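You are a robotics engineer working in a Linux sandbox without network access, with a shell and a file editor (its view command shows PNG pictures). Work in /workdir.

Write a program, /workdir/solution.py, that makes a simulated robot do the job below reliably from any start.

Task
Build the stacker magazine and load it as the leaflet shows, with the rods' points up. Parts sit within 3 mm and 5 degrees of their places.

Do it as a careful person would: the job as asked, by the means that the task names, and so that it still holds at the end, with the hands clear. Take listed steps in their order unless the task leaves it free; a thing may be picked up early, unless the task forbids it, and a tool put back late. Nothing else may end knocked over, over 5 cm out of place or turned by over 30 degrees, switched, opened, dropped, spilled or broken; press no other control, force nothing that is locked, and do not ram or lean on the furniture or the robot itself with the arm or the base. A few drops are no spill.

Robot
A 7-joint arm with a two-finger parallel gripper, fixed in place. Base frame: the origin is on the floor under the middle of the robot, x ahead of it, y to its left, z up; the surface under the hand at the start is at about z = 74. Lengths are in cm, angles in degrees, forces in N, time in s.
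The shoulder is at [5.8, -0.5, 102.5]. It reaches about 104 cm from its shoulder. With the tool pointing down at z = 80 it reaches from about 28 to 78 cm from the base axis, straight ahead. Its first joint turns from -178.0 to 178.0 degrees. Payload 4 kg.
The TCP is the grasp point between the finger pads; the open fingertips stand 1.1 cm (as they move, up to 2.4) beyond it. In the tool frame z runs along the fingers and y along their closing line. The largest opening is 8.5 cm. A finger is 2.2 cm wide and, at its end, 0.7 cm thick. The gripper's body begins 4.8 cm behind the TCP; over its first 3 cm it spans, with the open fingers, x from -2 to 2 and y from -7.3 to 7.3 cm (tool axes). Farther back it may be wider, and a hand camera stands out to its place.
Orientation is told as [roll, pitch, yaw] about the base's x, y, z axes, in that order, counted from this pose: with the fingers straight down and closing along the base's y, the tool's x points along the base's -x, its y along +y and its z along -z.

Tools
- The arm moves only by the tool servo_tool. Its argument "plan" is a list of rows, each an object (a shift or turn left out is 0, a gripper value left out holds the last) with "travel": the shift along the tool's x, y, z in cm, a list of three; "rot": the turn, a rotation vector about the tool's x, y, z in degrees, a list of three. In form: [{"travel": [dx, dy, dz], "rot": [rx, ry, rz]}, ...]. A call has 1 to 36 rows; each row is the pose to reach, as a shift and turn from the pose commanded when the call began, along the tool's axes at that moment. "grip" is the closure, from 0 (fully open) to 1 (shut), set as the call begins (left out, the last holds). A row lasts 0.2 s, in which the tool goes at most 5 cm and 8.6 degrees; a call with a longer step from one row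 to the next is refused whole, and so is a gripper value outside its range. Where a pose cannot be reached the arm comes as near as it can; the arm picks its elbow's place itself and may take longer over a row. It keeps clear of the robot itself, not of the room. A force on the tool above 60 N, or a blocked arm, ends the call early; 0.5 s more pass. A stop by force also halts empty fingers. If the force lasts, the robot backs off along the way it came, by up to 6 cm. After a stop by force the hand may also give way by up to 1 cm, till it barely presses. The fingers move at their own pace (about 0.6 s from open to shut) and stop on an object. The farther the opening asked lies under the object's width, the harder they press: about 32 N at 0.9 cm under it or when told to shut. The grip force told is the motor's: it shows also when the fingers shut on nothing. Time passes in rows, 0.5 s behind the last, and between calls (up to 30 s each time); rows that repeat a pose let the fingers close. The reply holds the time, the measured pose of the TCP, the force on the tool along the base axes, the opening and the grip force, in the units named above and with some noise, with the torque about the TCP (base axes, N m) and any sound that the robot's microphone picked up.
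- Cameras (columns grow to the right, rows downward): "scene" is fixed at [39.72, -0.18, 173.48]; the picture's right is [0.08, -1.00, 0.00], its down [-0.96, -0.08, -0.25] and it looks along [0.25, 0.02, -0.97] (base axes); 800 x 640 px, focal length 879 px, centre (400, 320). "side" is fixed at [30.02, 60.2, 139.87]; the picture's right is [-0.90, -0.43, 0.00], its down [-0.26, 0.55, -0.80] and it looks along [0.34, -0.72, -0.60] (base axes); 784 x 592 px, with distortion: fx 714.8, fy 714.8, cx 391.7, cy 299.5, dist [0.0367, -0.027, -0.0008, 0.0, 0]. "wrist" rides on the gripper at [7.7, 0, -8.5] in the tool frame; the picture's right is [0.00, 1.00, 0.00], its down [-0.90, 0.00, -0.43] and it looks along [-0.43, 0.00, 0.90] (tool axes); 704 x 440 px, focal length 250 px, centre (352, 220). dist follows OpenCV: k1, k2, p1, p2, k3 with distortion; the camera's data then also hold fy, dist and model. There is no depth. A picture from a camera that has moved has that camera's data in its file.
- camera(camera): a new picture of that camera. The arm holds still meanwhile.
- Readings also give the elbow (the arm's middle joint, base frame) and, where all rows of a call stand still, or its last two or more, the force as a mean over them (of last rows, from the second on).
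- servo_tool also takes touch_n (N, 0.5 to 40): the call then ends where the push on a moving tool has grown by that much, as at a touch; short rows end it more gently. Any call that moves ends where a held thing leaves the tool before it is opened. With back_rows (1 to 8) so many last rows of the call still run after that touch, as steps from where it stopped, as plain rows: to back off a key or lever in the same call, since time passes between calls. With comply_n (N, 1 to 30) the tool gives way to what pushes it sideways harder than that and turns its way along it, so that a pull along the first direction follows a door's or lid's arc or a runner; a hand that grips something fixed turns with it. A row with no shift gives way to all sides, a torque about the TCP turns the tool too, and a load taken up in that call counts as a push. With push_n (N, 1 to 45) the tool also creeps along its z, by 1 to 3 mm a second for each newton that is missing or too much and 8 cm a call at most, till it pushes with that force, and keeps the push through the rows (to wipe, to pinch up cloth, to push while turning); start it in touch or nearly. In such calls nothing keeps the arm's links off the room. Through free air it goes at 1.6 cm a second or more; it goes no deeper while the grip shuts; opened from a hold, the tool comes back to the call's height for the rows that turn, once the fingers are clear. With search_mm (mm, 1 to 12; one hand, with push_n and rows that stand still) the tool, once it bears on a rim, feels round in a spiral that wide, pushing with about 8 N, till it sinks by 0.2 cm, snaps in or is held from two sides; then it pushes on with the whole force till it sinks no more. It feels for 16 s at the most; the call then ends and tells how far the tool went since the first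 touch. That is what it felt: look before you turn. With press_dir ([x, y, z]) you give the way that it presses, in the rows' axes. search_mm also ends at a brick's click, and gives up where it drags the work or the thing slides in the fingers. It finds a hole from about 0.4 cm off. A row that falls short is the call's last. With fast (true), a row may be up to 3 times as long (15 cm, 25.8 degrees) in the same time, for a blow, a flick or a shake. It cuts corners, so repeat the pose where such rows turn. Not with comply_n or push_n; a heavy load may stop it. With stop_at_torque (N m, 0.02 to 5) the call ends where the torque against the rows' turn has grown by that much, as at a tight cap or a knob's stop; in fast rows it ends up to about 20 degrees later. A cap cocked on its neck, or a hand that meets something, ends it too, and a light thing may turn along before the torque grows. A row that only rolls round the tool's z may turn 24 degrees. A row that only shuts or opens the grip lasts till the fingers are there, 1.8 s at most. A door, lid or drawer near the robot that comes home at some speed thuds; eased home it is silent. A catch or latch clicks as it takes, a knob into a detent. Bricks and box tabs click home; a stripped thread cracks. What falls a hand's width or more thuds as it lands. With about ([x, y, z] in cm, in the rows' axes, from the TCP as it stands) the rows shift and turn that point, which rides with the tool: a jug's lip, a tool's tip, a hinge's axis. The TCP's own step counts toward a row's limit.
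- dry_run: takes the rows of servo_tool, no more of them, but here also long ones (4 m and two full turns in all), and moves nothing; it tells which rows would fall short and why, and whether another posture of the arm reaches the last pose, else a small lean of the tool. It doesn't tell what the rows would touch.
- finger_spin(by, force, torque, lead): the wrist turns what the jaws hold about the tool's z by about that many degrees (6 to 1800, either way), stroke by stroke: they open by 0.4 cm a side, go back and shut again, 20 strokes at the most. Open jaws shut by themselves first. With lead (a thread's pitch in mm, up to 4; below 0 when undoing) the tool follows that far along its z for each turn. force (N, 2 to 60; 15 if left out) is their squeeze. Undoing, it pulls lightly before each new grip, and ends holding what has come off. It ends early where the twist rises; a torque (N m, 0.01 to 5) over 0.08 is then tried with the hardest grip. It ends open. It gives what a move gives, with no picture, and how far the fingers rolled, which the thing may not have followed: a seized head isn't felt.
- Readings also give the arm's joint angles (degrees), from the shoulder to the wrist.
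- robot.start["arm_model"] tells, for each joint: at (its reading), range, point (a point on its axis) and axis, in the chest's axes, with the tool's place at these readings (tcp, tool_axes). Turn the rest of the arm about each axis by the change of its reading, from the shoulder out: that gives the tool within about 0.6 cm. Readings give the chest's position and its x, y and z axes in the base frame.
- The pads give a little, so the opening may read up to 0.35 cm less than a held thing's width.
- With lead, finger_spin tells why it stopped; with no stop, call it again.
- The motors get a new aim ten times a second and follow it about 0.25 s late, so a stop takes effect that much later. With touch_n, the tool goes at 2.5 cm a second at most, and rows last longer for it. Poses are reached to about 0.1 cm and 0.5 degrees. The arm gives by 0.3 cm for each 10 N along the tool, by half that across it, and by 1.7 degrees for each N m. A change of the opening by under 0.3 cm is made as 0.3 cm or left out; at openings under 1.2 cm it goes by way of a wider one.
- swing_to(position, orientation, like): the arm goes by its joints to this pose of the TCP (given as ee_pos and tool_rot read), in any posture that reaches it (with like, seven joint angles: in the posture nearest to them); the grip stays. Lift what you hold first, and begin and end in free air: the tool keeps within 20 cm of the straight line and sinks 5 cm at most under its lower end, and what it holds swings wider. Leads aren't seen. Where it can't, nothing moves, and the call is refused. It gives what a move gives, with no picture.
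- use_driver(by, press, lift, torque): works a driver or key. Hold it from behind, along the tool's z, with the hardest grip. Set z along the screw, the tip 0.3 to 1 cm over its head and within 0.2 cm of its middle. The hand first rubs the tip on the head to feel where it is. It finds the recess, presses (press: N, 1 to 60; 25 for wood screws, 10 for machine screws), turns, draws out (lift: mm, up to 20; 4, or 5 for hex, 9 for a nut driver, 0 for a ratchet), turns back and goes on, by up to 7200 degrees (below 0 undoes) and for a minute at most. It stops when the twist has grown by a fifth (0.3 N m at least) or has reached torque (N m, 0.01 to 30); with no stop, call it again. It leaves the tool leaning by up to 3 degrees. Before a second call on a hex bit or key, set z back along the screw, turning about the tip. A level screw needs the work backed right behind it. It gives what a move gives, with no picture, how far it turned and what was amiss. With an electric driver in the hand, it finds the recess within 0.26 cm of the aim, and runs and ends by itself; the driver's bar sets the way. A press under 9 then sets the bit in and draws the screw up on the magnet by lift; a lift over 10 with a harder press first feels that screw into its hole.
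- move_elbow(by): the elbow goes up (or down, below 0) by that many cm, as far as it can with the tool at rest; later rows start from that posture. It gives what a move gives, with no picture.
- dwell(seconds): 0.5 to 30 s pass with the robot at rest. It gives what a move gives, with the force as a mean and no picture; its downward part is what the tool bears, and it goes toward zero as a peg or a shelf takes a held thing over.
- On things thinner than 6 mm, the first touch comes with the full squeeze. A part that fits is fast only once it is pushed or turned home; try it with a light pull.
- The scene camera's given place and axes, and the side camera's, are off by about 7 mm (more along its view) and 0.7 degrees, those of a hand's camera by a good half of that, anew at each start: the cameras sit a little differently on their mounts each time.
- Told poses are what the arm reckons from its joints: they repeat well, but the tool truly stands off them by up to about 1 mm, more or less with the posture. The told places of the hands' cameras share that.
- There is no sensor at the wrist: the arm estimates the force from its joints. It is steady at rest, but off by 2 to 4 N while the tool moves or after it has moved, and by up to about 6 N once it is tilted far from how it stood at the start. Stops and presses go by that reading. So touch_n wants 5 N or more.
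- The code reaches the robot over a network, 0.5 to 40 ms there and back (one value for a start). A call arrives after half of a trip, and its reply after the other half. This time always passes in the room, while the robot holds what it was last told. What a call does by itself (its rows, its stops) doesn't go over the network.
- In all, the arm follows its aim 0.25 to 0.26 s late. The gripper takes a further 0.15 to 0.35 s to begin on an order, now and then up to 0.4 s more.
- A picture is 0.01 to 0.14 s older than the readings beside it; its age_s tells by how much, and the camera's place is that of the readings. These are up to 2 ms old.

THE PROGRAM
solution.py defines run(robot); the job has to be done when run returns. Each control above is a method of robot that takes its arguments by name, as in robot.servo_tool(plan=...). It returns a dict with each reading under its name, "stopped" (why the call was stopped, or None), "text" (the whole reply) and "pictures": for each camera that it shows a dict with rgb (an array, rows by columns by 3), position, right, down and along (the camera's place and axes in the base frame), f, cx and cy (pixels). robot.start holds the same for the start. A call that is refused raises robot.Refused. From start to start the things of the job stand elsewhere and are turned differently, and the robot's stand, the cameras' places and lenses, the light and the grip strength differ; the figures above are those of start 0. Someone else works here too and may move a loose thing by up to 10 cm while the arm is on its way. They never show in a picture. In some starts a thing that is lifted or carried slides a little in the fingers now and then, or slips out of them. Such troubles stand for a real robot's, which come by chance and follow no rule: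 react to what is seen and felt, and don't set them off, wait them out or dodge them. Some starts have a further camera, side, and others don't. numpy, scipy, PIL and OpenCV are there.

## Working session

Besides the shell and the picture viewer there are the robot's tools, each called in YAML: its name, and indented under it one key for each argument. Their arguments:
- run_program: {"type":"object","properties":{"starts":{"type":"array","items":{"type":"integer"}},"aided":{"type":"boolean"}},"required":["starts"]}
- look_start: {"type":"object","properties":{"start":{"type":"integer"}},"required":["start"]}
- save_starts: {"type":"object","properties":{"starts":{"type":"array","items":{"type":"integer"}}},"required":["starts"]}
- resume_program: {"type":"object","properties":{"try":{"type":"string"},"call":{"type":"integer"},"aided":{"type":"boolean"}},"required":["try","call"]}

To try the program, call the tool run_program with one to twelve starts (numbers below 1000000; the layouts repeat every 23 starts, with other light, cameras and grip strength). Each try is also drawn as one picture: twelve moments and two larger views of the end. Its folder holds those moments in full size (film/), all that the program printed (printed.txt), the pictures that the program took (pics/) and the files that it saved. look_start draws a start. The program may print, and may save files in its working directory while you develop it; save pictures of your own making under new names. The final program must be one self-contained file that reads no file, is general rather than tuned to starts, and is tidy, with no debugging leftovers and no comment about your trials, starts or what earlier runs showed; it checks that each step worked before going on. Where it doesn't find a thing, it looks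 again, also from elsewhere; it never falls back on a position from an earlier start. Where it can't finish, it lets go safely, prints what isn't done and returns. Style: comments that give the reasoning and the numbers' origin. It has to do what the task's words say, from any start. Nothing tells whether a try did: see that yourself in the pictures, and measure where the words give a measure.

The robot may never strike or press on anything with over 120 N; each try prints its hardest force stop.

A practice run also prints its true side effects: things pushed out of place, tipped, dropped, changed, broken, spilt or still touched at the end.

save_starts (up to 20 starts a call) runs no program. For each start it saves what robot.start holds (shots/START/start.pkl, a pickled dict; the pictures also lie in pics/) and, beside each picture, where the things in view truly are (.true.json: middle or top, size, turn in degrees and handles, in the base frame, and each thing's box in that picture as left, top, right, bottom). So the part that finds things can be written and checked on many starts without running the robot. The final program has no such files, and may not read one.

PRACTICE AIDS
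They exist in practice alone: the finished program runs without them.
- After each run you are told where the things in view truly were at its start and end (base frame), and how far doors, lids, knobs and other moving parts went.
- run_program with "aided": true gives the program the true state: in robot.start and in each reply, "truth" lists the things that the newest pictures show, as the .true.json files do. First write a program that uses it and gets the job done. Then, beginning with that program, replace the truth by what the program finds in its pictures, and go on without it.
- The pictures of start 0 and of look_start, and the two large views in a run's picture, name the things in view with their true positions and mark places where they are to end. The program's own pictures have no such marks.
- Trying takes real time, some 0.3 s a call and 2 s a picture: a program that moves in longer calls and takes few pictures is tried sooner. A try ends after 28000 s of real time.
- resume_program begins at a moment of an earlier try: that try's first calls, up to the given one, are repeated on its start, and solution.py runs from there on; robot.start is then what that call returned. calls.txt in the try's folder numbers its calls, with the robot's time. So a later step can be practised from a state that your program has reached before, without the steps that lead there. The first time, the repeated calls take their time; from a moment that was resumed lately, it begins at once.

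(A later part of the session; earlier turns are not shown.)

```bash
cd /workdir && cat src/b_vision.py && cat tmp/off.py && cat tmp/t_sv.py && cat tmp/lib0.py && cat tmp/t.py
```

```text
# --------------------------------------------------------------------------------------------
# Seeing
# --------------------------------------------------------------------------------------------

def ramp(value, zero, one):
    return np.clip((value - zero) / (one - zero), 0, 1)


def colour_maps(rgb, clear):
    """How well each pixel fits each colour, from 0 to 1.

    Colours are log ratios to the table's green, which takes out exposure and colour cast. Against
    it, grey is 0.14 less green; warmth (red over blue) is -0.9 for the rod block, -0.1 for the
    plate, 0.04 for steel, 0.23 for the floor, 0.6 for wood and 1.3 for the discs; and the plate
    is 0.9 darker.
    """
    red, green, blue = np.log(cv2.GaussianBlur(rgb, (0, 0), 0.9) + 4).transpose(2, 0, 1)
    light, grey, warm = green, (red + blue) / 2 - green, red - blue
    plain = clear & (abs(warm) < 0.3) & (light > 3.9)
    table = plain & (grey < np.percentile(grey[plain], 8) + 0.05)
    light, grey, warm = (v - np.median(v[table]) for v in (light, grey, warm))
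    not_green = ramp(grey, 0.05, 0.10)
    neutral = ramp(warm, -0.35, -0.22) * ramp(warm, 0.21, 0.13)
    return {"table": ramp(abs(grey), 0.09, 0.05) * ramp(abs(warm), 0.2, 0.12),
            "steel": not_green * neutral * ramp(light, -0.8, -0.55),
            "black": not_green * neutral * ramp(light, -0.45, -0.65),
            "paper": not_green * ramp(light, -0.7, -0.4),
            "bright": ramp(light + 3 * np.minimum(grey, 0.14) - np.maximum(-warm - 0.1, 0), -0.4, 1.2),
            "blue": ramp(warm, -0.35, -0.55),
            "wood": ramp(warm, 0.33, 0.43) * ramp(warm, 0.95, 0.8) * ramp(grey, -0.06, 0.0),
            "orange": ramp(warm, 0.7, 0.95) * ramp(grey, 0.0, -0.08)}


class View:
    """A picture of the wrist camera. mount is where the camera truly sits, seen from where it is told."""

    def __init__(self, picture, hand, opening, mount):
        self.rgb = np.asarray(picture["rgb"], np.float32)
        self.focal = picture["f"]
        self.centre = np.array([picture["cx"], picture["cy"]]) - 0.5
        self.told = frame(picture["position"])
        self.told[:3, :3] = np.transpose([picture[axis] for axis in ("right", "down", "along")])
        self.camera = self.told @ mount
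        self.hand = hand
        hidden = np.zeros(self.rgb.shape[:2], np.uint8)
        for block in hand_blocks(opening):
            corners = self.pixels(carry(hand, list(product(*block))))
            cv2.fillConvexPoly(hidden, cv2.convexHull(np.round(corners).astype(np.int32)), 1)
        self.clear = 1 - cv2.dilate(hidden, np.ones((5, 5), np.uint8)).astype(np.float32)
        self.colours = colour_maps(self.rgb, self.clear > 0)
        self.smooth = cv2.GaussianBlur(self.rgb, (0, 0), 0.6)

    def pixels(self, points, camera=None):
        local = carry(inv(self.camera if camera is None else camera), points)
        return local[..., :2] / np.maximum(local[..., 2:], 0.1) * self.focal + self.centre

    @staticmethod
    def sample(image, pixels, order=1):
        return map_coordinates(image, [pixels[..., 1], pixels[..., 0]], order=order)

    def rim(self, thing):
        """The rim as it shows from here: matt sides that face the camera end at the bottom edge."""
        points, normals = thing.shape.rim()
        if not thing.shape.shiny:
            eye = carry(inv(thing.pose), place_of(self.camera))
            points[((eye - points) * normals).sum(axis=1) > 0, 2] = -thing.shape.height
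        return points, normals

    def edges(self, pose, points, normals, colour, window):
        """Seeks an edge across each rim point, within so many pixels, with the colour inside it.

        Gives the edge's pixels, the directions across it, which points are in view, and which of
        those have an edge.
        """
        middle = self.pixels(carry(pose, points))
        along = self.pixels(carry(pose, points + 0.01 * np.cross(UP, normals))) - middle
        across = along[:, ::-1] * (1, -1) / (norm(along, axis=1)[:, None] + 1e-9)
        outward = self.pixels(carry(pose, points + 0.01 * normals)) - middle
        across *= np.sign((outward * across).sum(axis=1))[:, None]
        steps = np.arange(-window - 0.5, window + 0.51, 0.25)
        line = middle[:, None] + steps[None, :, None] * across[:, None]
        profile = np.stack([self.sample(self.smooth[..., c], line) for c in range(3)], axis=-1)
        rise = norm(profile[:, 4:] - profile[:, :-4], axis=-1)      # over one pixel
        line = line[:, 2:-2]
        inside = self.sample(self.colours[colour], line - 2.5 * across[:, None])
        outside = self.sample(self.colours[colour], line + 2.5 * across[:, None])
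        weight = (0.15 + inside) * (1.5 - outside)
        peak = np.zeros_like(rise, bool)
        peak[:, 1:-1] = (rise[:, 1:-1] >= rise[:, :-2]) & (rise[:, 1:-1] > rise[:, 2:])
        rows, best = np.arange(len(points)), np.argmax(peak * rise * weight, axis=1)
        # The edge's middle is the centre of the rise within a pixel of its peak.
        share = np.maximum(rise - 0.6 * rise[rows, best][:, None], 0) + 1e-9
        share *= abs(np.arange(rise.shape[1]) - best[:, None]) <= 4
        found = (line * share[..., None]).sum(axis=1) / share.sum(axis=1)[:, None]
        visible = np.minimum(self.sample(self.clear, middle - 2 * across),
                             self.sample(self.clear, middle + 2 * across)) > 0.99
        good = visible & peak[rows, best] & (rise[rows, best] > 6) & (inside[rows, best] > 0.2)
        return found, across, visible, good


def fit(thing, views, slack, error=0.3):
    """Moves a thing's rim onto the edges in the views.

    slack is how far it is expected to be off along and about its own axes (0 holds that one), and
    error how far off the rim may be at first. Gives the thing and the share of its rim that lies
    on an edge; a rim that is mostly out of view gets little.
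    """
    slack = np.array(slack, float)
    free = slack > 0

    def posed(values):
        change = np.zeros(6)
        change[free] = values
        return thing.pose @ frame(change[:3], change[3:])

    def misses(values):
        pose = posed(values)
        return [((view.pixels(carry(pose, points)) - found) * across).sum(axis=1)
                for view, points, found, across in matches]

    values = np.zeros(free.sum())
    for share in (1.0, 0.6, 0.3, 0.0, 0.0):
        now, matches, in_view = Thing(thing.shape, posed(values)), [], []
        for view in views:
            scale = view.focal / norm(place_of(now.pose) - place_of(view.camera))
            points, normals = view.rim(now)
            found, across, visible, good = view.edges(now.pose, points, normals, thing.shape.colour,
                                                      np.ceil(2 + share * error * scale))
            matches.append((view, points[good], found[good], across[good]))
            in_view.append(visible.sum())
        if sum(len(match[1]) for match in matches) < 10:
            return thing, 0.0
        if free.any():
            values = least_squares(lambda v: np.r_[np.concatenate(misses(v)), 0.3 * v / slack[free]],
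                                   values, loss="soft_l1" if share else "cauchy",
                                   f_scale=0.5, max_nfev=20).x
    hits = (abs(np.concatenate(misses(values))) < 0.9).sum()
    return Thing(thing.shape, posed(values)), hits / max(sum(in_view), 0.5 * len(points))


def plan_view(views, colour, z, centre, half, step):
    """The colour's map on the level z, averaged over the views: the map, where it is known, and its grid."""
    x, y = (c + np.arange(-h, h + step / 2, step) for c, h in zip(centre, np.broadcast_to(half, 2)))
    grid = np.stack([*np.meshgrid(x, y), np.full((len(y), len(x)), z)], axis=-1)
    total, weight = np.zeros((2, len(y), len(x)), np.float32)
    for view in views:
        pixels = view.pixels(grid)
        nearness = view.sample(view.clear, pixels) / norm(grid - place_of(view.camera), axis=-1) ** 2
        total += nearness * view.sample(view.colours[colour], pixels)
        weight += nearness
    return total / np.maximum(weight, 1e-9), (weight > 1e-9).astype(np.float32), grid


def footprint(shape, heading, step, margin, size):
    """The shape's plan, grown by a margin, as a square filter that sums to its area in cells."""
    cells = np.arange(-size, size + 1) * step
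    x, y = np.meshgrid(cells, cells)
    if shape.round:
        outside = np.hypot(x, y) - shape.width / 2
    else:
        cos, sin = np.cos(np.radians(heading)), np.sin(np.radians(heading))
        outside = np.maximum(abs(x * cos + y * sin) - shape.length / 2,
                             abs(y * cos - x * sin) - shape.width / 2)
    return ramp(outside - margin, step / 2, -step / 2).astype(np.float32)


def spot(shape, views, z, centre, half, least=0.45):
    """Rough places, best first, where the shape's colour fills its outline and not the band round it."""
    step, band = min(0.4, shape.width / 14), min(1.2, shape.width / 3)
    level, known, grid = plan_view(views, shape.colour, z, centre[:2],
                                   np.add(half, shape.length / 2 + band), step)
    size = int((np.hypot(shape.length, shape.width) / 2 + 1.5 * band) / step)

    def mean(kernel):
        seen, total = (cv2.filter2D(image, -1, kernel / kernel.sum(), borderType=cv2.BORDER_CONSTANT)
                       for image in (known, level * known))
        return total / np.maximum(seen, 1e-3), seen

    headings = [0] if shape.round else range(-180, 0, 4)
    scores = []
    for heading in headings:
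        inner = footprint(shape, heading, step, 0, size)
        inside, seen = mean(inner)
        around, _ = mean(footprint(shape, heading, step, band, size) - inner)
        scores.append((inside - around) * ramp(seen, 0.3, 0.7))
    score, heading = np.max(scores, axis=0), np.take(headings, np.argmax(scores, axis=0))
    score[(abs(grid[..., :2] - centre[:2]) > np.add(half, step)).any(axis=-1)] = 0
    things = []
    while score.max() > least and len(things) < 8:
        cell = np.unravel_index(score.argmax(), score.shape)
        things.append(Thing(shape, frame(grid[cell], heading[cell] * UP)))
        score[norm(grid - grid[cell], axis=-1) < 0.45 * (shape.length + shape.width)] = 0
    return things


def calibrate(base, views):
    """Finds the camera's mount and the base's pose together, from the base's rim and holes."""
    points, normals = BASE.rim()
    circle = np.array([(np.cos(a), np.sin(a), 0) for a in np.arange(0, 6.28, np.pi / 6)])
    holes = np.concatenate([(x, y, -BASE_HOLE_CHAMFER) + BASE_HOLE_RADIUS * circle for x, y in BASE_HOLES])
    points, normals = np.r_[points, holes], np.r_[normals, -np.tile(circle, (6, 1))]
    on_rim = np.arange(len(points)) < len(points) - len(holes)
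    # The mount is good to 4 mm and 0.4 degrees. The last unknown is by how much blur makes a
    # bright face look larger, in pixels.
    slack = np.array([0.4, 0.4, 0.4, 0.5, 0.5, 0.5, 2, 2, 0.15, 5, 0.3])

    def unpack(v):
        return frame(v[:3], v[3:6]), base.pose @ frame(v[6:9], v[9] * UP)

    def misses(v):
        mount, pose = unpack(v)
        return np.concatenate([
            ((view.pixels(carry(pose, points[good]), view.told @ mount) - found[good]) * across[good])
            .sum(axis=1) + v[10] for view, found, across, good in matches])

    values = np.zeros(len(slack))
    for window in (16, 10, 6, 3, 2, 2):
        mount, pose = unpack(values)
        matches = []
        for view in views:
            view.camera = view.told @ mount
            found, across, _, good = view.edges(pose, points, normals, "steel", window)
            matches.append((view, found, across, good & (on_rim | (window <= 3))))
        values = least_squares(lambda v: np.r_[misses(v), 0.5 * v / slack], values,
                               loss="soft_l1", f_scale=0.4).x
    mount, pose = unpack(values)
    for view in views:
        view.camera = view.told @ mount
    return mount, Thing(BASE, pose), np.median(abs(misses(values)))

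import sys,pickle,glob,json,time,numpy as np,cv2
np.set_printoptions(suppress=True,precision=2,linewidth=170)
src=''.join(open(f).read() for f in sorted(glob.glob('/workdir/src/[a-e]_*.py')))
import types
S=types.ModuleType('S'); sys.modules['S']=S; exec(compile(src,'S','exec'),S.__dict__)
globals().update({k:v for k,v in S.__dict__.items() if not k.startswith('__')})
def hand_from(rep):
    p=frame(rep['ee_pos']); p[:3,:3]=Rotation.from_euler('xyz',rep['tool_rot'],degrees=True).as_matrix()@np.diag([-1,1,-1]); return p
def views_of(log,mount=np.eye(4)):
    return [View(l['pictures']['wrist'],hand_from(l['rep']),l['rep']['gripper_width'],mount) for l in log if 'wrist' in l['pictures']]
def draw(view,things,sc=2,mask=True):
    im=view.rgb[...,::-1].copy()
    if mask: im[...,2]+=60*(1-view.clear)
    im=cv2.resize(np.clip(im,0,255).astype('u1'),None,fx=sc,fy=sc,interpolation=cv2.INTER_CUBIC)
    for t in things:
        for u in view.pixels(carry(t.pose,view.rim(t)[0])):
            if abs(u).max()<2000: cv2.circle(im,tuple(np.round((u+.5)*sc-.5).astype(int)),1,(255,0,255),-1)
    return im
exec(open('tmp/off.py').read())
L=pickle.load(open('runs/005_start1/log.pkl','rb')); V=views_of(L)
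t=time.time(); m,b,r=calibrate(Thing(BASE,frame((59.2,5.4,76.6),-92*UP)),V[:12]); print(place_of(m),turn_of(m),place_of(b.pose),heading_of(b.pose),r,time.time()-t)
for f in sorted(glob.glob('runs/008*/log.pkl')):
    L=pickle.load(open(f,'rb')); V=views_of(L); th=[t for l in L for t in l['truth']]; t0=time.time(); o=f[12:17]
    for sh,n,z in((BASE,'magazine base',76.6),(RACK,'rod block',77),(PLATE,'lift plate',75.4),(SLUG,'sawn slug',76),(DISC,'spacer disc',76),(LEAFLET,'leaflet',74)):
        c=spot(sh,V,z,np.array([63,3.]),(32,50)) if sh!=LEAFLET else spot(sh,V,z,np.array([85,10.]),(15,25),.3)[:1]
        o+=f' |{sh.name[:4]}'
        tr=np.array([t['centre'] for t in th if t['name']==n] or [[0,0,0]])
        for t in c:
            d=norm(tr[:,:2]-t.pose[:2,3],axis=1).min()
            o+=f' {d:.1f}' if d<1.5 else f' X{place_of(t.pose)[:2].round()}{heading_of(t.pose):.0f}'
    print(o,round(time.time()-t0,1))
L=pickle.load(open('runs/006_start1/log.pkl','rb')); V=views_of(L,m)
L=pickle.load(open('runs/007_start1/log.pkl','rb')); W=views_of(L,m)
cv2.imwrite('tmp/a.png',np.vstack([np.hstack([draw(V[1],[b],1),draw(V[4],[b],1)]),np.hstack([draw(W[0],[b],1),draw(W[9],[b],1)])]))
import numpy as np, pickle, time
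np.set_printoptions(suppress=True)
from scipy.spatial.transform import Rotation as Rot
R0=np.diag([-1.,1,-1])
def rpy(r): return Rot.from_euler('xyz',r,degrees=True).as_matrix()@R0
def ori(yaw,tilt=0): return rpy([0,0,yaw])@Rot.from_euler('y',tilt,degrees=True).as_matrix()
class Arm:
    def __init__(s,robot):
        s.r=robot; s.take(robot.start); s.log=[]; s.cp=s.p.copy(); s.cR=s.R.copy()
    def take(s,rep):
        s.rep=rep; s.p=np.array(rep['ee_pos'],float); s.R=rpy(rep['tool_rot']); return rep
    def rows(s,p,R,step=4.5,rstep=8):
        d=s.cR.T@(np.array(p,float)-s.cp); rv=Rot.from_matrix(s.cR.T@R).as_rotvec(degrees=True)
        n=int(max(1,np.ceil(np.linalg.norm(d)/step),np.ceil(np.linalg.norm(rv)/rstep)))
        return [{'travel':list(map(float,d*k/n)),'rot':list(map(float,rv*k/n))} for k in range(1,n+1)]
    def err(s): return f"{(s.p-s.cp).round(2)} {Rot.from_matrix(s.R@s.cR.T).as_rotvec(degrees=True).round(2)}"
    def go(s,p,R=None,step=4.5,hold=0,q=False,**kw):
        if R is None: R=s.cR
        rows=s.rows(p,R,step); rows+=[rows[-1]]*hold
        rep=s.take(s.r.servo_tool(plan=rows,**kw))
        s.cp=np.array(p,float); s.cR=R
        if not q: print('go',np.round(p,2),'err',s.err(),(rep['stopped'] or '')[:40],'F',rep['contact_force'],'w',rep['gripper_width'],rep['gripper_force'],'j',np.round(rep['joint angles']).astype(int),'t',rep['t'])
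        if rep['stopped']: s.cp=s.p.copy()
        return rep
    def grip(s,g):
        rep=s.take(s.r.servo_tool(plan=[{}],grip=g)); print('grip',g,rep['gripper_width'],rep['gripper_force'],'F',rep['contact_force'],s.err(),rep['t']); return rep
    def shot(s,cam='wrist'):
        rep=s.r.camera(camera=cam); d=dict(rep); d['rep']={k:v for k,v in s.rep.items() if k not in('pictures','truth')}; s.log.append(d); return rep
    def save(s,name='log.pkl'):
        pickle.dump(s.log,open(name,'wb'))
import json,glob
def T(i):
    out=[]
    for f in sorted(glob.glob(f'shots/{i}/pics/*.true.json')):
        for t in json.load(open(f))['things']:
            if not any(o['name']==t['name'] and o['centre']==t['centre'] for o in out): out.append(t)
    return out
if __name__=='__main__':
  import numpy as np
  for i in list(range(25))+[26,27,30]:
    th=T(i)
    r=[t for t in th if t['name']=='guide rod']
    p=[t for t in th if t['name']=='lift plate'][0]
    pr=[t for t in th if t['name']=='plate rest']
    print(i,'rods',len(r),np.round(np.mean([t['centre'] for t in r],0),1),r[0]['yaw'],'PL',p['centre'],p['size'],p['yaw'],p['tilt'],'rest',pr and (pr[0]['centre'],pr[0]['yaw']))
    print('     slugs',[tuple(t['centre'][:2]) for t in th if t['name']=='sawn slug'],'discs',[tuple(t['centre'][:2]) for t in th if t['name']=='spacer disc'], {(t['name'],tuple(t['size']),t['tilt']) for t in th if t['name'] in('sawn slug','spacer disc','guide rod')}-{('guide rod',(1.2,1.2,8.6),0),('sawn slug',(5,5,2),0),('spacer disc',(5,5,.8),0)},{t['name'] for t in th}-{'guide rod','sawn slug','spacer disc','lift plate','plate rest','pad rest'})
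```

View /workdir/start0/pics/000_scene.png

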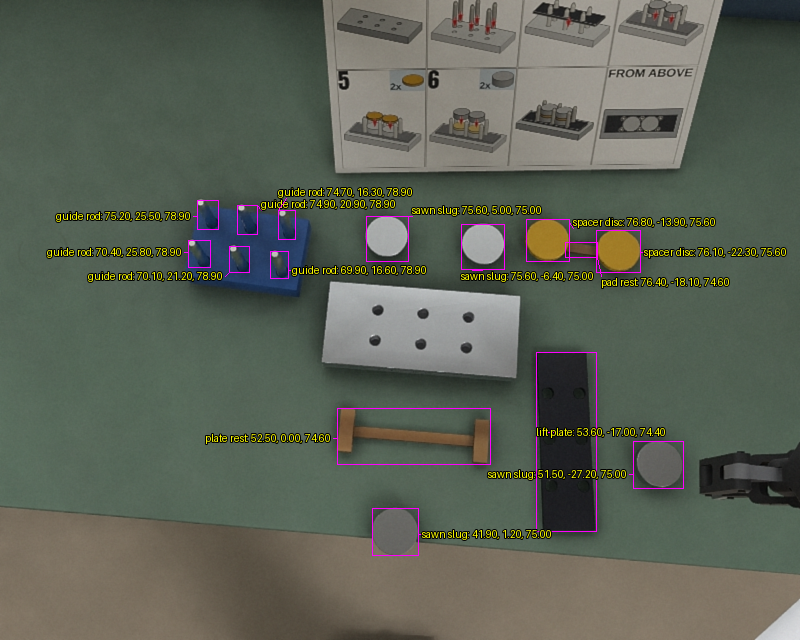

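```bash
cd /workdir && python tmp/t.py && ls runs && ls runs/007_start1 runs/006_start1 && cat runs/007_start1/printed.txt | cut -c1-200 | head -80
```

```text
0 rods 6 [72.5 21.  78.9] -93.0 PL [53.6, -17.0, 74.4] [20.0, 5.7, 0.8] -176.0 0 rest ([52.5, 0.0, 74.6], -90.0)
     slugs [(75.6, 5.0), (75.6, -6.4), (41.9, 1.2), (51.5, -27.2)] discs [(76.8, -13.9), (76.1, -22.3)] set() set()
1 rods 6 [60.4 31.  78.9] -101.0 PL [72.2, 2.8, 74.4] [20.0, 5.7, 0.8] -78.0 0 rest ([47.5, 5.0, 74.6], -90.0)
     slugs [(42.4, -13.8), (41.6, -25.6), (51.5, -15.3), (72.8, -18.6)] discs [(60.9, -18.7), (59.3, -27.0)] set() {'magazine base'}
2 rods 6 [58.6 30.8 78.9] -122.0 PL [41.0, 6.9, 75.6] [20.0, 5.7, 0.8] -97.0 0 rest []
     slugs [(40.4, -11.7), (51.7, -12.5), (38.9, -24.3), (57.8, -28.6)] discs [(63.1, -5.9), (62.1, -14.2)] set() {'magazine base', 'rod block'}
3 rods 6 [60.3 25.2 78.9] -77.0 PL [63.9, 4.5, 75.6] [20.0, 5.7, 0.8] -96.0 0 rest ([63.9, 4.5, 74.6], -96.0)
     slugs [(53.2, 10.5), (65.5, -12.8), (87.1, -20.6), (65.2, -25.5)] discs [(77.5, -12.9), (74.7, -20.7)] set() {'magazine base'}
4 rods 6 [54.  21.3 78.9] -53.0 PL [50.5, 0.5, 75.1] [20.0, 5.7, 0.8] -122.0 4 rest ([52.5, 0.0, 74.6], -90.0)
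     slugs [(60.3, -16.3), (78.1, -2.7), (45.9, -28.3), (50.5, -19.4)] discs [(72.1, -16.4), (76.1, -23.8)] set() {'magazine base', 'rod block'}
5 rods 6 [49.9 34.7 78.9] -98.0 PL [46.0, 10.7, 75.6] [20.0, 5.7, 0.8] -79.0 0 rest []
     slugs [(46.4, -7.3), (52.5, -31.2), (56.3, -8.7), (49.4, -19.3)] discs [(65.5, -11.3), (65.0, -19.6)] set() {'magazine base', 'rod block'}
6 rods 6 [65.1 32.  78.9] -89.0 PL [55.9, 10.8, 75.6] [20.0, 5.7, 0.8] 85.0 0 rest ([57.5, 10.0, 74.6], -90.0)
     slugs [(81.4, 5.4), (83.4, 18.0), (55.5, -13.4), (82.9, -11.6)] discs [(71.2, -11.4), (70.0, -19.7)] set() {'magazine base'}
7 rods 6 [62.3 32.1 78.9] -89.0 PL [54.6, 12.3, 75.2] [20.0, 5.7, 0.8] 53.0 5 rest ([57.0, 9.9, 74.6], -91.0)
     slugs [(53.2, -3.1), (81.9, 13.4), (65.8, -11.5), (60.5, -27.2)] discs [(76.5, -10.0), (80.4, -17.4)] set() {'magazine base'}
8 rods 6 [49.4 22.1 78.9] -79.0 PL [44.2, -5.2, 74.4] [20.0, 5.7, 0.8] 93.0 0 rest ([52.5, 0.0, 74.6], -90.0)
     slugs [(54.8, -32.8), (79.4, 3.3), (85.0, -25.6), (53.6, -15.6)] discs [(76.5, -15.5), (77.2, -23.9)] set() {'magazine base', 'rod block'}
9 rods 6 [58.2 37.  78.9] -72.0 PL [49.2, 11.3, 75.6] [20.0, 5.7, 0.8] -89.0 0 rest ([49.2, 11.3, 74.6], -89.0)
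     slugs [(71.4, 13.0), (41.0, 13.7), (77.0, -10.7), (44.2, -11.7)] discs [(54.8, -6.8), (53.4, -15.1)] set() {'magazine base'}
10 rods 6 [70.1 32.8 78.9] -59.0 PL [54.4, 0.8, 75.6] [20.0, 5.7, 0.8] -93.0 0 rest ([54.4, 0.8, 74.6], -93.0)
     slugs [(53.0, 21.3), (77.6, 5.7), (44.0, 4.8), (60.1, -14.9)] discs [(70.9, -10.5), (73.9, -18.3)] set() set()
11 rods 6 [48.4 35.1 78.9] -84.0 PL [39.2, 4.6, 75.4] [20.0, 5.7, 0.8] -80.0 12 rest ([42.5, 10.0, 74.6], -90.0)
     slugs [(40.4, -10.2), (70.4, 3.4), (68.4, -10.1), (55.1, -26.7)] discs [(52.9, -7.2), (48.7, -14.5)] set() {'magazine base', 'rod block'}
12 rods 6 [51.2 28.6 78.9] -118.0 PL [43.0, 3.3, 75.6] [20.0, 5.7, 0.8] -102.0 0 rest []
     slugs [(72.3, 3.1), (55.0, -26.6), (54.6, -12.6), (71.4, -33.3)] discs [(63.4, -18.0), (63.7, -26.4)] set() set()
13 rods 6 [60.  32.5 78.9] -129.0 PL [44.1, 6.2, 75.6] [20.0, 5.7, 0.8] -86.0 0 rest []
     slugs [(72.6, -21.4), (38.5, -9.2), (54.1, -10.0), (74.0, -9.9)] discs [(62.5, -6.4), (63.7, -14.7)] set() {'rod block'}
14 rods 6 [49.5 36.4 78.9] -85.0 PL [43.8, 14.8, 75.6] [20.0, 5.7, 0.8] -92.0 0 rest ([43.8, 14.8, 74.6], -92.0)
     slugs [(67.1, 9.1), (35.1, 4.3), (43.1, -17.4), (41.3, -6.7)] discs [(71.8, -1.7), (71.0, -10.1)] set() {'magazine base'}
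15 rods 6 [56.6 26.3 78.9] -63.0 PL [80.8, 10.3, 74.4] [20.0, 5.7, 0.8] -99.0 0 rest ([57.5, 5.0, 74.6], -90.0)
     slugs [(60.5, -12.4), (58.4, -31.8), (50.4, -20.1), (60.9, -22.1)] discs [(73.6, -11.7), (77.0, -19.4)] set() {'rod block'}
16 rods 6 [65.7 29.8 78.9] -95.0 PL [51.3, 31.3, 74.4] [20.0, 5.7, 0.8] -87.0 0 rest ([52.5, 10.0, 74.6], -90.0)
     slugs [(82.9, -10.7), (76.2, 12.3), (42.3, -7.8), (54.0, -27.0)] discs [(71.1, -6.4), (66.0, -13.1)] set() set()
17 rods 6 [52.6 27.6 78.9] -89.0 PL [40.4, -4.3, 74.4] [20.0, 5.7, 0.8] -95.0 0 rest []
     slugs [(59.3, -32.9), (71.8, -16.1), (53.8, -14.8), (78.4, -26.6)] discs [(61.2, -11.5), (61.1, -19.9)] set() {'rod block'}
18 rods 6 [64.8 40.5 78.9] -73.0 PL [41.1, 20.2, 74.4] [20.0, 5.7, 0.8] 87.0 0 rest ([47.5, 15.0, 74.6], -90.0)
     slugs [(45.0, 0.5), (77.5, -11.0), (54.4, -16.3), (72.2, 16.2)] discs [(66.8, -5.7), (69.3, -13.7)] set() {'magazine base', 'rod block'}
19 rods 6 [54.  36.5 78.9] -95.0 PL [44.3, 17.3, 75.1] [20.0, 5.7, 0.8] -72.0 4 rest ([47.7, 18.3, 74.6], -86.0)
     slugs [(41.5, -0.7), (56.6, -20.8), (48.0, -18.9), (50.3, -7.1)] discs [(66.3, -6.4), (64.2, -14.6)] set() {'magazine base', 'rod block'}
20 rods 6 [64.1 24.1 78.9] -91.0 PL [50.5, 15.5, 75.1] [20.0, 5.7, 0.8] 110.0 4 rest ([52.5, 0.0, 74.6], -90.0)
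     slugs [(62.2, -26.1), (54.9, -35.1), (77.4, -8.3), (80.9, -17.2)] discs [(69.8, -22.7), (71.0, -31.1)] set() {'magazine base'}
21 rods 6 [51.1 21.  78.9] -93.0 PL [39.4, 7.3, 75.3] [20.0, 5.7, 0.8] 76.0 18 rest ([43.1, -0.3, 74.6], -89.0)
     slugs [(51.9, -32.7), (37.9, -16.5), (38.9, -28.4), (67.9, -24.2)] discs [(59.9, -16.0), (60.7, -24.3)] set() {'magazine base'}
22 rods 6 [61.8 30.8 78.9] -118.0 PL [44.0, 4.5, 75.1] [20.0, 5.7, 0.8] 123.0 4 rest ([47.5, 5.0, 74.6], -90.0)
     slugs [(48.5, -11.9), (56.5, -16.5), (47.4, -20.3), (44.2, -28.6)] discs [(67.6, -11.8), (68.0, -20.1)] set() {'magazine base', 'rod block'}
23 rods 6 [72.5 21.  78.9] -93.0 PL [53.6, -17.0, 74.4] [20.0, 5.7, 0.8] -176.0 0 rest ([52.5, 0.0, 74.6], -90.0)
     slugs [(75.6, 5.0), (75.6, -6.4), (41.9, 1.2), (51.5, -27.2)] discs [(76.8, -13.9), (76.1, -22.3)] set() set()
24 rods 6 [60.4 31.  78.9] -101.0 PL [72.2, 2.9, 74.4] [20.0, 5.7, 0.8] -78.0 0 rest []
     slugs [(42.4, -13.8), (41.6, -25.6), (51.5, -15.3), (72.8, -18.6)] discs [(60.9, -18.7), (59.3, -27.0)] set() set()
26 rods 6 [60.3 25.2 78.9] -77.0 PL [63.9, 4.5, 75.6] [20.0, 5.7, 0.8] -96.0 0 rest []
     slugs [(53.2, 10.5), (65.5, -12.8), (87.1, -20.6), (65.2, -25.5)] discs [(77.5, -12.9), (74.7, -20.7)] set() {'rod block'}
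27 rods 6 [54.  21.3 78.9] -53.0 PL [50.5, 0.5, 75.1] [20.0, 5.7, 0.8] -122.0 4 rest ([52.5, 0.0, 74.6], -90.0)
     slugs [(60.3, -16.3), (78.1, -2.7), (45.9, -28.3), (50.5, -19.4)] discs [(72.1, -16.4), (76.1, -23.8)] set() {'magazine base'}
30 rods 6 [62.3 32.1 78.9] -89.0 PL [54.6, 12.3, 75.2] [20.0, 5.7, 0.8] 53.0 5 rest ([57.0, 9.9, 74.6], -91.0)
     slugs [(53.2, -3.1), (81.9, 13.4), (65.8, -11.5), (60.5, -27.2)] discs [(76.5, -10.0), (80.4, -17.4)] set() set()
003_start21
004_start1
005_start1
006_start1
007_start1
008_start115
008_start116
008_start117
008_start118
008_start119
008_start120
008_start121
008_start122
008_start123
008_start124
008_start125
008_start126
runs/006_start1:
calls.txt
film
film.png
log.pkl
pics
printed.txt
solution.py

runs/007_start1:
calls.txt
film
film.png
log.pkl
pics
printed.txt
solution.py
go [72.14  2.98 76.25] err [ 0.06 -0.04  0.07] [ 0.12 -0.08 -0.2 ]  F [0.1, 0.3, 0.3] w 7.2 0.1 j [  8  64  16  52 -16  65 -73] t 154.2
['contact_force: [0.1, 0.4, 0.3]', 'mean force: [0.11, 0.35, 0.31]', 'torque: [-0.18, 0.08, -0.14]']
grip 1 5.73 36.4 F [0.5, 1.0, 0.4] [ 0.06 -0.04  0.07] [ 0.16 -0.27 -0.1 ] 157.5
go [72.14  2.98 80.  ] err [ 0.01 -0.03  0.08] [ 0.14 -0.17 -0.1 ]  F [-0.7, 0.6, -2.6] w 5.73 37.1 j [  8  62  16  51 -15  69 -73] t 158.9
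['contact_force: [-0.4, 0.7, -2.4]', 'mean force: [-0.35, 0.71, -2.39]', 'torque: [-0.07, 0.07, -0.07]']
go [59.44  5.18 86.5 ] err [ 0.03 -0.06  0.04] [-0.1 -0.2 -0.2]  F [1.5, -1.3, -2.0] w 5.73 37.1 j [ 17  41  20  83 -15  58 -84] t 163.1
go [59.44  5.18 78.5 ] err [ 0.09 -0.02  0.41] [-0.1 -0.2 -0.1] stopped in row 32: the force on the tool F [1.5, 0.7, 0.0] w 5.73 36.7 j [ 16  48  18  87 -18  48 -82] t 170.3
[59.53  5.16 78.91]
grip 0.20000000000000007 6.81 0.1 F [1.0, 0.6, 0.9] [-0.04  0.07  0.03] [-0.1 -0.2 -0.1] 171.5
go [59.53  5.16 87.91] err [-0.15 -0.03 -0.01] [-0.1 -0.2 -0.1]  F [0.7, 0.8, 0.2] w 6.76 0.1 j [ 17  40  20  82 -15  60 -84] t 172.4
go [ 42.34 -13.62  76.99] err [-0.03  0.02 -0.1 ] [ 0.1 -0.4 -0.3]  F [0.0, -0.2, -1.4] w 6.76 0.1 j [-22  37  -1 118   1  25  19] t 178.7
grip 1 4.99 36.3 F [1.5, 0.3, -1.9] [-0.05  0.05 -0.1 ] [ 0.1 -0.4  0.1] 180.3
go [ 42.34 -13.62  81.  ] err [-0.05  0.02 -0.05] [ 0.1 -0.4  0.1]  F [0.7, 1.6, -1.7] w 4.99 36.8 j [-22  31  -2 116   1  32  20] t 181.4
go [59.44  2.58 86.94] err [-0.06  0.   -0.01] [-0.1  0.   0. ]  F [0.4, 1.5, -0.1] w 4.99 36.8 j [ 15  41  21  83 -15  59 -81] t 186.4
go [59.44  2.58 80.04] err [0.02 0.   0.27] [-0.2 -0.2 -0.1]  F [-1.4, -2.2, 6.1] w 4.99 36.5 j [ 14  46  19  87 -18  50 -79] t 192.5
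   expected 80.39 [59.46  2.58 80.31]
grip 0.2941176470588235 5.96 0.1 F [-0.9, -1.2, 2.6] [0.02 0.   0.26] [-0.1 -0.2 -0.1] 194.1
go [59.44  2.58 88.  ] err [-0.08  0.    0.04] [-0.2 -0.2 -0.1]  F [-1.3, 1.4, -0.1] w 5.96 0.0 j [ 15  40  21  83 -15  60 -81] t 195.4
go [ 41.54 -25.42  76.99] err [-0.09  0.05 -0.05] [ 0.1 -0.1  0. ]  F [-1.1, 0.6, -0.8] w 6.76 0.2 j [-36  40  -1 108   1  32  35] t 201.6
grip 1 4.99 36.7 F [-1.1, 0.1, -1.1] [-0.08  0.02 -0.04] [ 0.1 -0.1  0. ] 203.2
go [ 41.54 -25.42  81.  ] err [-0.05  0.02  0.  ] [ 0.1 -0.2  0. ]  F [-1.2, 1.6, 0.8] w 4.99 37.0 j [-36  35  -1 107   1  38  35] t 204.3
go [59.44  7.78 86.94] err [-0.1   0.04 -0.03] [-0.2 -0.1  0.2]  F [1.5, 1.8, -0.9] w 4.99 36.9 j [ 20  41  21  82 -16  59 -86] t 210.6
go [59.44  7.78 80.04] err [-0.02  0.03  0.33] [-0.1 -0.3  0.2]  F [-0.8, 0.4, 4.4] w 4.99 36.4 j [ 19  46  19  86 -18  50 -84] t 216.7
   expected 80.39 [59.42  7.81 80.37]
grip 0.2941176470588235 6.0 0.1 F [-0.3, 1.1, 0.7] [-0.02  0.03  0.34] [-0.1 -0.2  0.2] 218.5
go [59.44  7.78 88.  ] err [-0.02  0.01  0.04] [-0.2 -0.2  0.2]  F [-0.5, 0.4, 1.4] w 6.0 0.0 j [ 20  40  21  82 -15  61 -86] t 219.8
go [ 60.84 -18.52  77.49] err [-0.07  0.06 -0.05] [ 0.   0.  -0.1]  F [-1.0, 1.1, 1.1] w 6.81 0.1 j [-20  52  -1  76   1  51  18] t 225.9
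grip 1 4.97 36.5 F [-0.3, 1.9, 2.7] [-0.03  0.04  0.07] [ 0.   0.  -0.1] 227.7
go [ 60.84 -18.52  81.  ] err [-0.06  0.02  0.02] [ 0.   0.  -0.1]  F [-0.1, 1.3, -2.2] w 4.97 37.0 j [-20  49  -1  75   1  55  18] t 228.8
go [59.44  2.58 86.24] err [-0.12  0.04 -0.04] [ 0.2 -0.1 -0.2]  F [0.0, 2.6, -1.1] w 4.97 36.8 j [ 15  41  21  84 -16  58 -80] t 233.6
go [59.44  2.58 81.34] err [0.02 0.05 0.42] [ 0.2 -0.1 -0.2] stopped in row 20: the force on the tool F [0.1, 0.9, 1.0] w 4.97 36.2 j [ 14  45  20  86 -18  52 -79] t 238.6
   expected 81.69 [59.46  2.63 81.76]
grip 0.2941176470588235 6.05 0.0 F [0.3, 0.8, 0.5] [0. 0. 0.] [ 0.2 -0.1 -0.2] 239.7
go [59.46  2.63 88.  ] err [-0.08  0.01  0.03] [ 0.2 -0.2 -0.2]  F [0.8, 1.7, 2.7] w 6.05 0.1 j [ 15  40  22  83 -16  60 -80] t 241.0
go [ 59.24 -26.82  77.49] err [-0.1  -0.04 -0.02] [ 0.1 -0.  -0.2]  F [2.2, 0.8, 3.4] w 6.83 0.1 j [-28  54  -1  72   1  54  26] t 247.0
grip 1 4.99 36.9 F [2.3, 0.7, 3.4] [-0.11 -0.03 -0.02] [ 0.1 -0.  -0.2] 248.7
go [ 59.24 -26.82  81.  ] err [-0.1  -0.06 -0.03] [ 0.2 -0.  -0.2]  F [0.4, -0.5, -0.4] w 4.99 37.0 j [-28  52  -1  70   1  58  26] t 249.8
go [59.44  7.78 86.24] err [-0.04  0.02  0.01] [-0.2 -0.1  0. ]  F [-0.1, 0.1, 0.2] w 4.99 35.8 j [ 21  42  22  83 -16  59 -86] t 256.2
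go [59.44  7.78 81.34] err [-0.02  0.01  0.34] [-0.1  0.1 -0. ]  F [-1.9, -0.5, 7.6] w 4.99 37.6 j [ 20  46  20  85 -18  53 -84] t 260.7
   expected 81.69 [59.42  7.79 81.68]
grip 0.2941176470588235 6.05 0.1 F [0.1, 0.2, 0.6] [-0.05  0.01  0.34] [-0.2 -0.1  0. ] 262.3
go [59.44  7.78 88.  ] err [-0.09  0.    0.  ] [-0.1 -0.1  0. ]  F [0.9, 0.4, 1.4] w 6.05 0.1 j [ 21  40  22  82 -16  61 -86] t 263.6
go [ 51.44 -15.12  76.99] err [-0.12  0.   -0.07] [ 0.  -0.1  0.1]  F [2.4, -0.6, -0.3] w 6.83 0.0 j [-19  43  -1 100   1  37  18] t 269.8
grip 1 4.99 37.1 F [2.5, -1.0, -0.4] [-0.13 -0.01 -0.05] [ 0.  -0.1  0.1] 271.4
go [ 51.44 -15.12  81.  ] err [-0.05 -0.01 -0.04] [ 0.  -0.1  0.1]  F [0.9, -0.2, -2.4] w 4.99 36.9 j [-19  39  -1  98   1  42  18] t 272.5
go [59.44  2.58 86.94] err [-0.09 -0.01 -0.03] [ 0.  -0.1  0.1]  F [0.0, 0.5, 0.5] w 4.99 37.0 j [ 15  41  22  84 -17  59 -80] t 277.5
go [59.44  2.58 82.84] err [-0.05  0.01  0.28] [ 0.  -0.2  0.1]  F [-2.1, -0.3, 6.3] w 4.99 36.9 j [ 15  44  21  86 -18  54 -78] t 281.5
   expected 83.19 [59.4   2.59 83.12]
grip 0.2941176470588235 6.0 0.0 F [-0.8, -0.3, 1.1] [-0.05  0.02  0.29] [ 0.  -0.1  0.1] 283.0
go [59.44  2.58 88.  ] err [-0.12  0.01  0.03] [ 0.  -0.2  0.1]  F [1.8, 2.6, -0.6] w 6.0 0.1 j [ 16  40  22  83 -16  60 -80] t 284.1
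go [ 72.74 -18.42  76.99] err [-0.06 -0.08  0.03] [-0.2 -0.2 -0.1]  F [-0.2, 0.0, 1.7] w 6.81 0.2 j [-15  69   2  40  -2  72  16] t 290.3
grip 1 4.97 36.4 F [-0.6, 0.6, 1.3] [-0.04 -0.08  0.05] [-0.3 -0.3 -0.1] 292.1
go [ 72.74 -18.42  81.  ] err [-0.14  0.   -0.07] [ 0.   0.  -0.2]  F [-1.1, -0.6, -1.0] w 4.97 36.4 j [-15  66   2  37  -2  76  16] t 293.2
go [59.44  7.78 86.94] err [-0.05 -0.04 -0.09] [ 0.1  0.1 -0.1]  F [0.0, 0.3, -0.8] w 4.97 36.7 j [ 20  41  22  82 -16  60 -86] t 298.1
go [59.44  7.78 82.84] err [-0.02  0.01  0.35] [ 0.1  0.1 -0.1]  F [0.1, 0.8, 8.5] w 4.97 36.8 j [ 20  44  21  84 -18  55 -85] t 302.0
   expected 83.19 [59.43  7.79 83.19]
grip 0.2941176470588235 5.96 0.0 F [1.1, 0.9, 3.4] [-0.02  0.01  0.36] [ 0.1  0.1 -0.1] 303.6
go [59.44  7.78 88.  ] err [-0.06 -0.01  0.05] [ 0.1 -0.  -0.1]  F [2.7, 0.4, 0.9] w 5.96 0.0 j [ 21  40  22  82 -16  61 -86] t 304.7
```

```bash
cd /workdir && cat runs/006_start1/solution.py | sed -n '30,200p'; cat runs/007_start1/solution.py | sed -n '30,200p'; cut -c1-330 runs/006_start1/printed.txt | grep -v '^go' | head -40; ls runs/006_start1/pics runs/007_start1/pics | tr '\n' ' '; cat tmp/mont.py
```

```text
def run(robot):
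    a=Arm(robot)
    off=np.array([-.055,.18,0])
    T=lambda n:[np.array(t['centre'])+off for t in robot.start['truth'] if t['name']==n]
    B=np.array([59.445,5.18,76.6])
    G=lambda w:1-w/8.5
    a.go([52,5,96],ori(90),q=1); a.go([59,12,90],ori(180),q=1)
    for w in (0.6,5.0,5.7):
        a.go([59.4,13.5,80],grip=G(w),hold=4,q=1)
        a.go([59.4,13.5,77.5],step=.15,touch_n=6) if w<1 else (a.go([59.4,13.5,80],ori(90),q=1),a.go([59.4,13.5,77.5],step=.15,touch_n=6))
        print('touch',w,a.rep['ee_pos'],a.rep['text'])
        a.go(a.cp+[0,0,2],q=1)
    a.go([59,12,92],ori(180),q=1)
    holes=[B+[i*1.8,j*5.2,0] for j in(-1,0,1) for i in(1,-1)]
    for k,(r,h) in enumerate(zip(sorted(T('guide rod'),key=lambda r:r[1]),holes)):
        a.go([r[0],r[1],91],ori(180),grip=G(2.8),q=1)
        a.go([r[0],r[1],86.5],q=1)
        if k==0:a.shot()
        a.go([r[0],r[1],81.7],step=1.5,touch_n=8)
        if k==0:a.shot()
        a.grip(1.0)
        if k<2:a.shot()
        a.go([r[0],r[1],85],step=1.5); a.go([r[0],r[1],91.3],q=1)
        if k==0:a.shot()
        a.go([h[0],h[1],91.3],q=1)
        e=[(0,0),(.08,0),(0,.12),(.2,0),(0,0),(0,0)][k]
        h=h+[e[0],e[1],0]
        a.go([h[0],h[1],84.2],hold=1)
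        if k in(0,3):a.shot()
        a.go([h[0],h[1],81.2],step=.2,touch_n=8); print('z',a.p,a.rep['text'].split('\n')[0:1])
        if a.p[2]>82.5:
            rep=a.take(robot.servo_tool(plan=[{}]*3,push_n=10,search_mm=5)); print(rep['text']); a.cp=a.p.copy()
        a.grip(G(2.8))
        a.go(a.cp+[0,0,5],q=1); a.go([a.cp[0],a.cp[1],91.3],q=1)
    a.shot(); a.shot('side')
    print([t for t in a.log[-1]['truth'] if t['name']=='guide rod'])
    a.save()
        pickle.dump(s.log,open(name,'wb'))
def run(robot):
    robot.start.update(robot.dwell(seconds=.5))
    a=Arm(robot)
    off=np.array([-.055,.18,0])
    tr=robot.camera(camera='scene')['truth']
    T=lambda n:[np.array(t['centre'])+off for t in tr if t['name']==n]
    B=np.array([59.445,5.18,76.65])
    G=lambda w:1-w/8.5
    p=T('lift plate')[0]
    a.go([p[0],p[1],88],ori(102),grip=0,q=1); a.shot()
    a.go([p[0],p[1],79],grip=G(7.2),q=1); a.shot()
    a.go([p[0],p[1],76.25],step=.5,touch_n=8,hold=3); print(robot.dwell(seconds=1)['text'].split('\n')[3:6])
    a.grip(1); a.shot()
    a.go([p[0],p[1],80],step=1); print(robot.dwell(seconds=1)['text'].split('\n')[3:6]); a.shot()
    a.go([p[0],p[1],86.5],q=1); a.go([B[0],B[1],86.5],ori(90),hold=2); a.shot()
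    a.go([B[0],B[1],78.5],step=.25,touch_n=10); print(a.p); a.shot(); a.shot('side')
    a.grip(G(6.8)); a.go(a.cp+[0,0,9]); a.shot()
    S=T('sawn slug'); D=T('spacer disc')
    for k,(s,top,th) in enumerate([(S[0],79.4,2),(S[1],79.4,2),(D[0],80.2,.8),(D[1],80.2,.8),(S[2],82.2,2),(S[3],82.2,2)]):
        depth=1.2 if th==2 else .7
        z=76.05-depth+2.14
        a.go([s[0],s[1],88],ori(180),q=1,grip=G(6.8)); a.go([s[0],s[1],81],q=1)
        if k in(0,2):a.shot()
        a.go([s[0],s[1],z],step=.5,touch_n=8); a.grip(1)
        a.go([s[0],s[1],81],step=1.5); 
        if k in(0,2):a.shot()
        a.go([s[0],s[1],88],q=1); h=B+[0,2.6*(1 if k%2 else -1),0]
        a.go([h[0],h[1],88],ori(90),q=1); a.go([h[0],h[1],84+th-depth+2.14],hold=1)
        if k in(0,2,4):a.shot()
        a.go([h[0],h[1],top-depth+2.14-.3],step=.25,touch_n=10); print('   expected',top+.05-depth+2.14,a.p)
        a.grip(G(6)); a.go([a.cp[0],a.cp[1],88],step=2)
        if k in(0,2):a.shot()
    a.shot(); a.shot('side')
    a.save()
touch 0.6 [59.44, 13.52, 79.13] t: 10.2
ee_pos: [59.44, 13.52, 79.13]
tool_rot: [0.0, -0.2, 179.9]
contact_force: [-0.1, -0.6, -0.8]
torque: [0.02, 0.0, -0.12]
gripper_width: 0.6
gripper_force: 0.0
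joint angles: [9.9, 48.6, -7.4, 82.1, 7.1, 49.9, -19.5]
elbow: [37.2, 4.89, 130.3]
joints allow a turn about the tool's z of: [200.0, -230.0]
chest position: [-0.01, 0.02, 102.47]
chest axes: [[1.0, 0.0, 0.0], [0.0, 1.0, 0.0], [0.0, 0.0, 1.0]]
stopped in row 9: the force on the tool changed by as much as was asked; the commanded pose now lies on the row's line, as far along as the tool got
touch 5.0 [59.45, 13.48, 78.79] t: 18.4
ee_pos: [59.45, 13.48, 78.79]
tool_rot: [0.0, -0.1, 89.9]
contact_force: [0.9, -0.4, 1.3]
torque: [0.28, 0.27, -0.09]
gripper_width: 5.04
gripper_force: 0.0
joint angles: [23.3, 48.9, 16.5, 83.3, -16.3, 50.2, -91.7]
elbow: [35.48, 12.1, 129.99]
joints allow a turn about the tool's z of: [110.0, -320.0]
chest position: [-0.01, 0.02, 102.47]
chest axes: [[1.0, 0.0, 0.0], [0.0, 1.0, 0.0], [0.0, 0.0, 1.0]]
stopped in row 13: the force on the tool changed by as much as was asked; the commanded pose now lies on the row's line, as far along as the tool got
touch 5.7 [59.4, 13.51, 78.67] t: 24.3
ee_pos: [59.4, 13.51, 78.67]
tool_rot: [0.0, -0.1, 89.9]
contact_force: [-0.1, -1.0, 2.7]
torque: [0.23, -0.02, -0.29]
gripper_width: 5.73
gripper_force: 0.0
joint angles: [23.4, 48.9, 16.6, 83.5, -16.5, 49.9, -91.6]
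elbow: [35.53, 12.11, 130.0]
joints allow a turn about the tool's z of: [110.0, -320.0]
chest position: [-0.01, 0.02, 102.47]
chest axes: [[1.0, 0.0, 0.0], [0.0, 1.0, 0.0], [0.0, 0.0, 1.0]]
stopped in row 12: the force on the tool changed by as much as was asked; the commanded pose now lies on the row's line, as far along as the tool got
grip 1.0 1.15 36.6 F [-0.2, -1.3, -0.4] [-0.13 -0.03  0.03] [-0.1  0.  -0.1] 33.9
runs/006_start1/pics: 000_scene.json 000_scene.png 000_side.json 000_side.png 000_wrist.json 000_wrist.png 022_wrist.json 022_wrist.png 024_wrist.json 024_wrist.png 026_wrist.json 026_wrist.png 030_wrist.json 030_wrist.png 033_wrist.json 033_wrist.png 044_wrist.json 044_wrist.png 082_wrist.json 082_wrist.png 119_wrist.json 119_wrist.png 120_side.json 120_side.png  runs/007_start1/pics: 121_scene.json 121_scene.png 123_wrist.json 123_wrist.png 125_wrist.json 125_wrist.png 130_wrist.json 130_wrist.png 133_wrist.json 133_wrist.png 136_wrist.json 136_wrist.png 139_wrist.json 139_wrist.png 140_side.json 140_side.png 143_wrist.json 143_wrist.png 146_wrist.json 146_wrist.png 151_wrist.json 151_wrist.png 155_wrist.json 155_wrist.png 160_wrist.json 160_wrist.png 176_wrist.json 176_wrist.png 181_wrist.json 181_wrist.png 185_wrist.json 185_wrist.png 190_wrist.json 190_wrist.png 212_wrist.json 212_wrist.png 229_wrist.json 229_wrist.png 230_side.json 230_side.png import sys,cv2,numpy as np
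out=sys.argv[1]; cols=int(sys.argv[2]); sc=float(sys.argv[3]); fs=sys.argv[4:]
ims=[]
for f in fs:
    im=cv2.imread(f); im=cv2.resize(im,None,fx=sc,fy=sc,interpolation=cv2.INTER_AREA if sc<1 else cv2.INTER_CUBIC)
    cv2.putText(im,f.split('/')[-1][:-4],(5,18),0,0.55,(0,255,255),1); ims.append(im)
h=max(i.shape[0] for i in ims); w=max(i.shape[1] for i in ims)
rows=(len(ims)+cols-1)//cols
M=np.zeros((rows*h,cols*w,3),np.uint8)
for k,i in enumerate(ims): M[k//cols*h:k//cols*h+i.shape[0],k%cols*w:k%cols*w+i.shape[1]]=i
cv2.imwrite(out,M)
```

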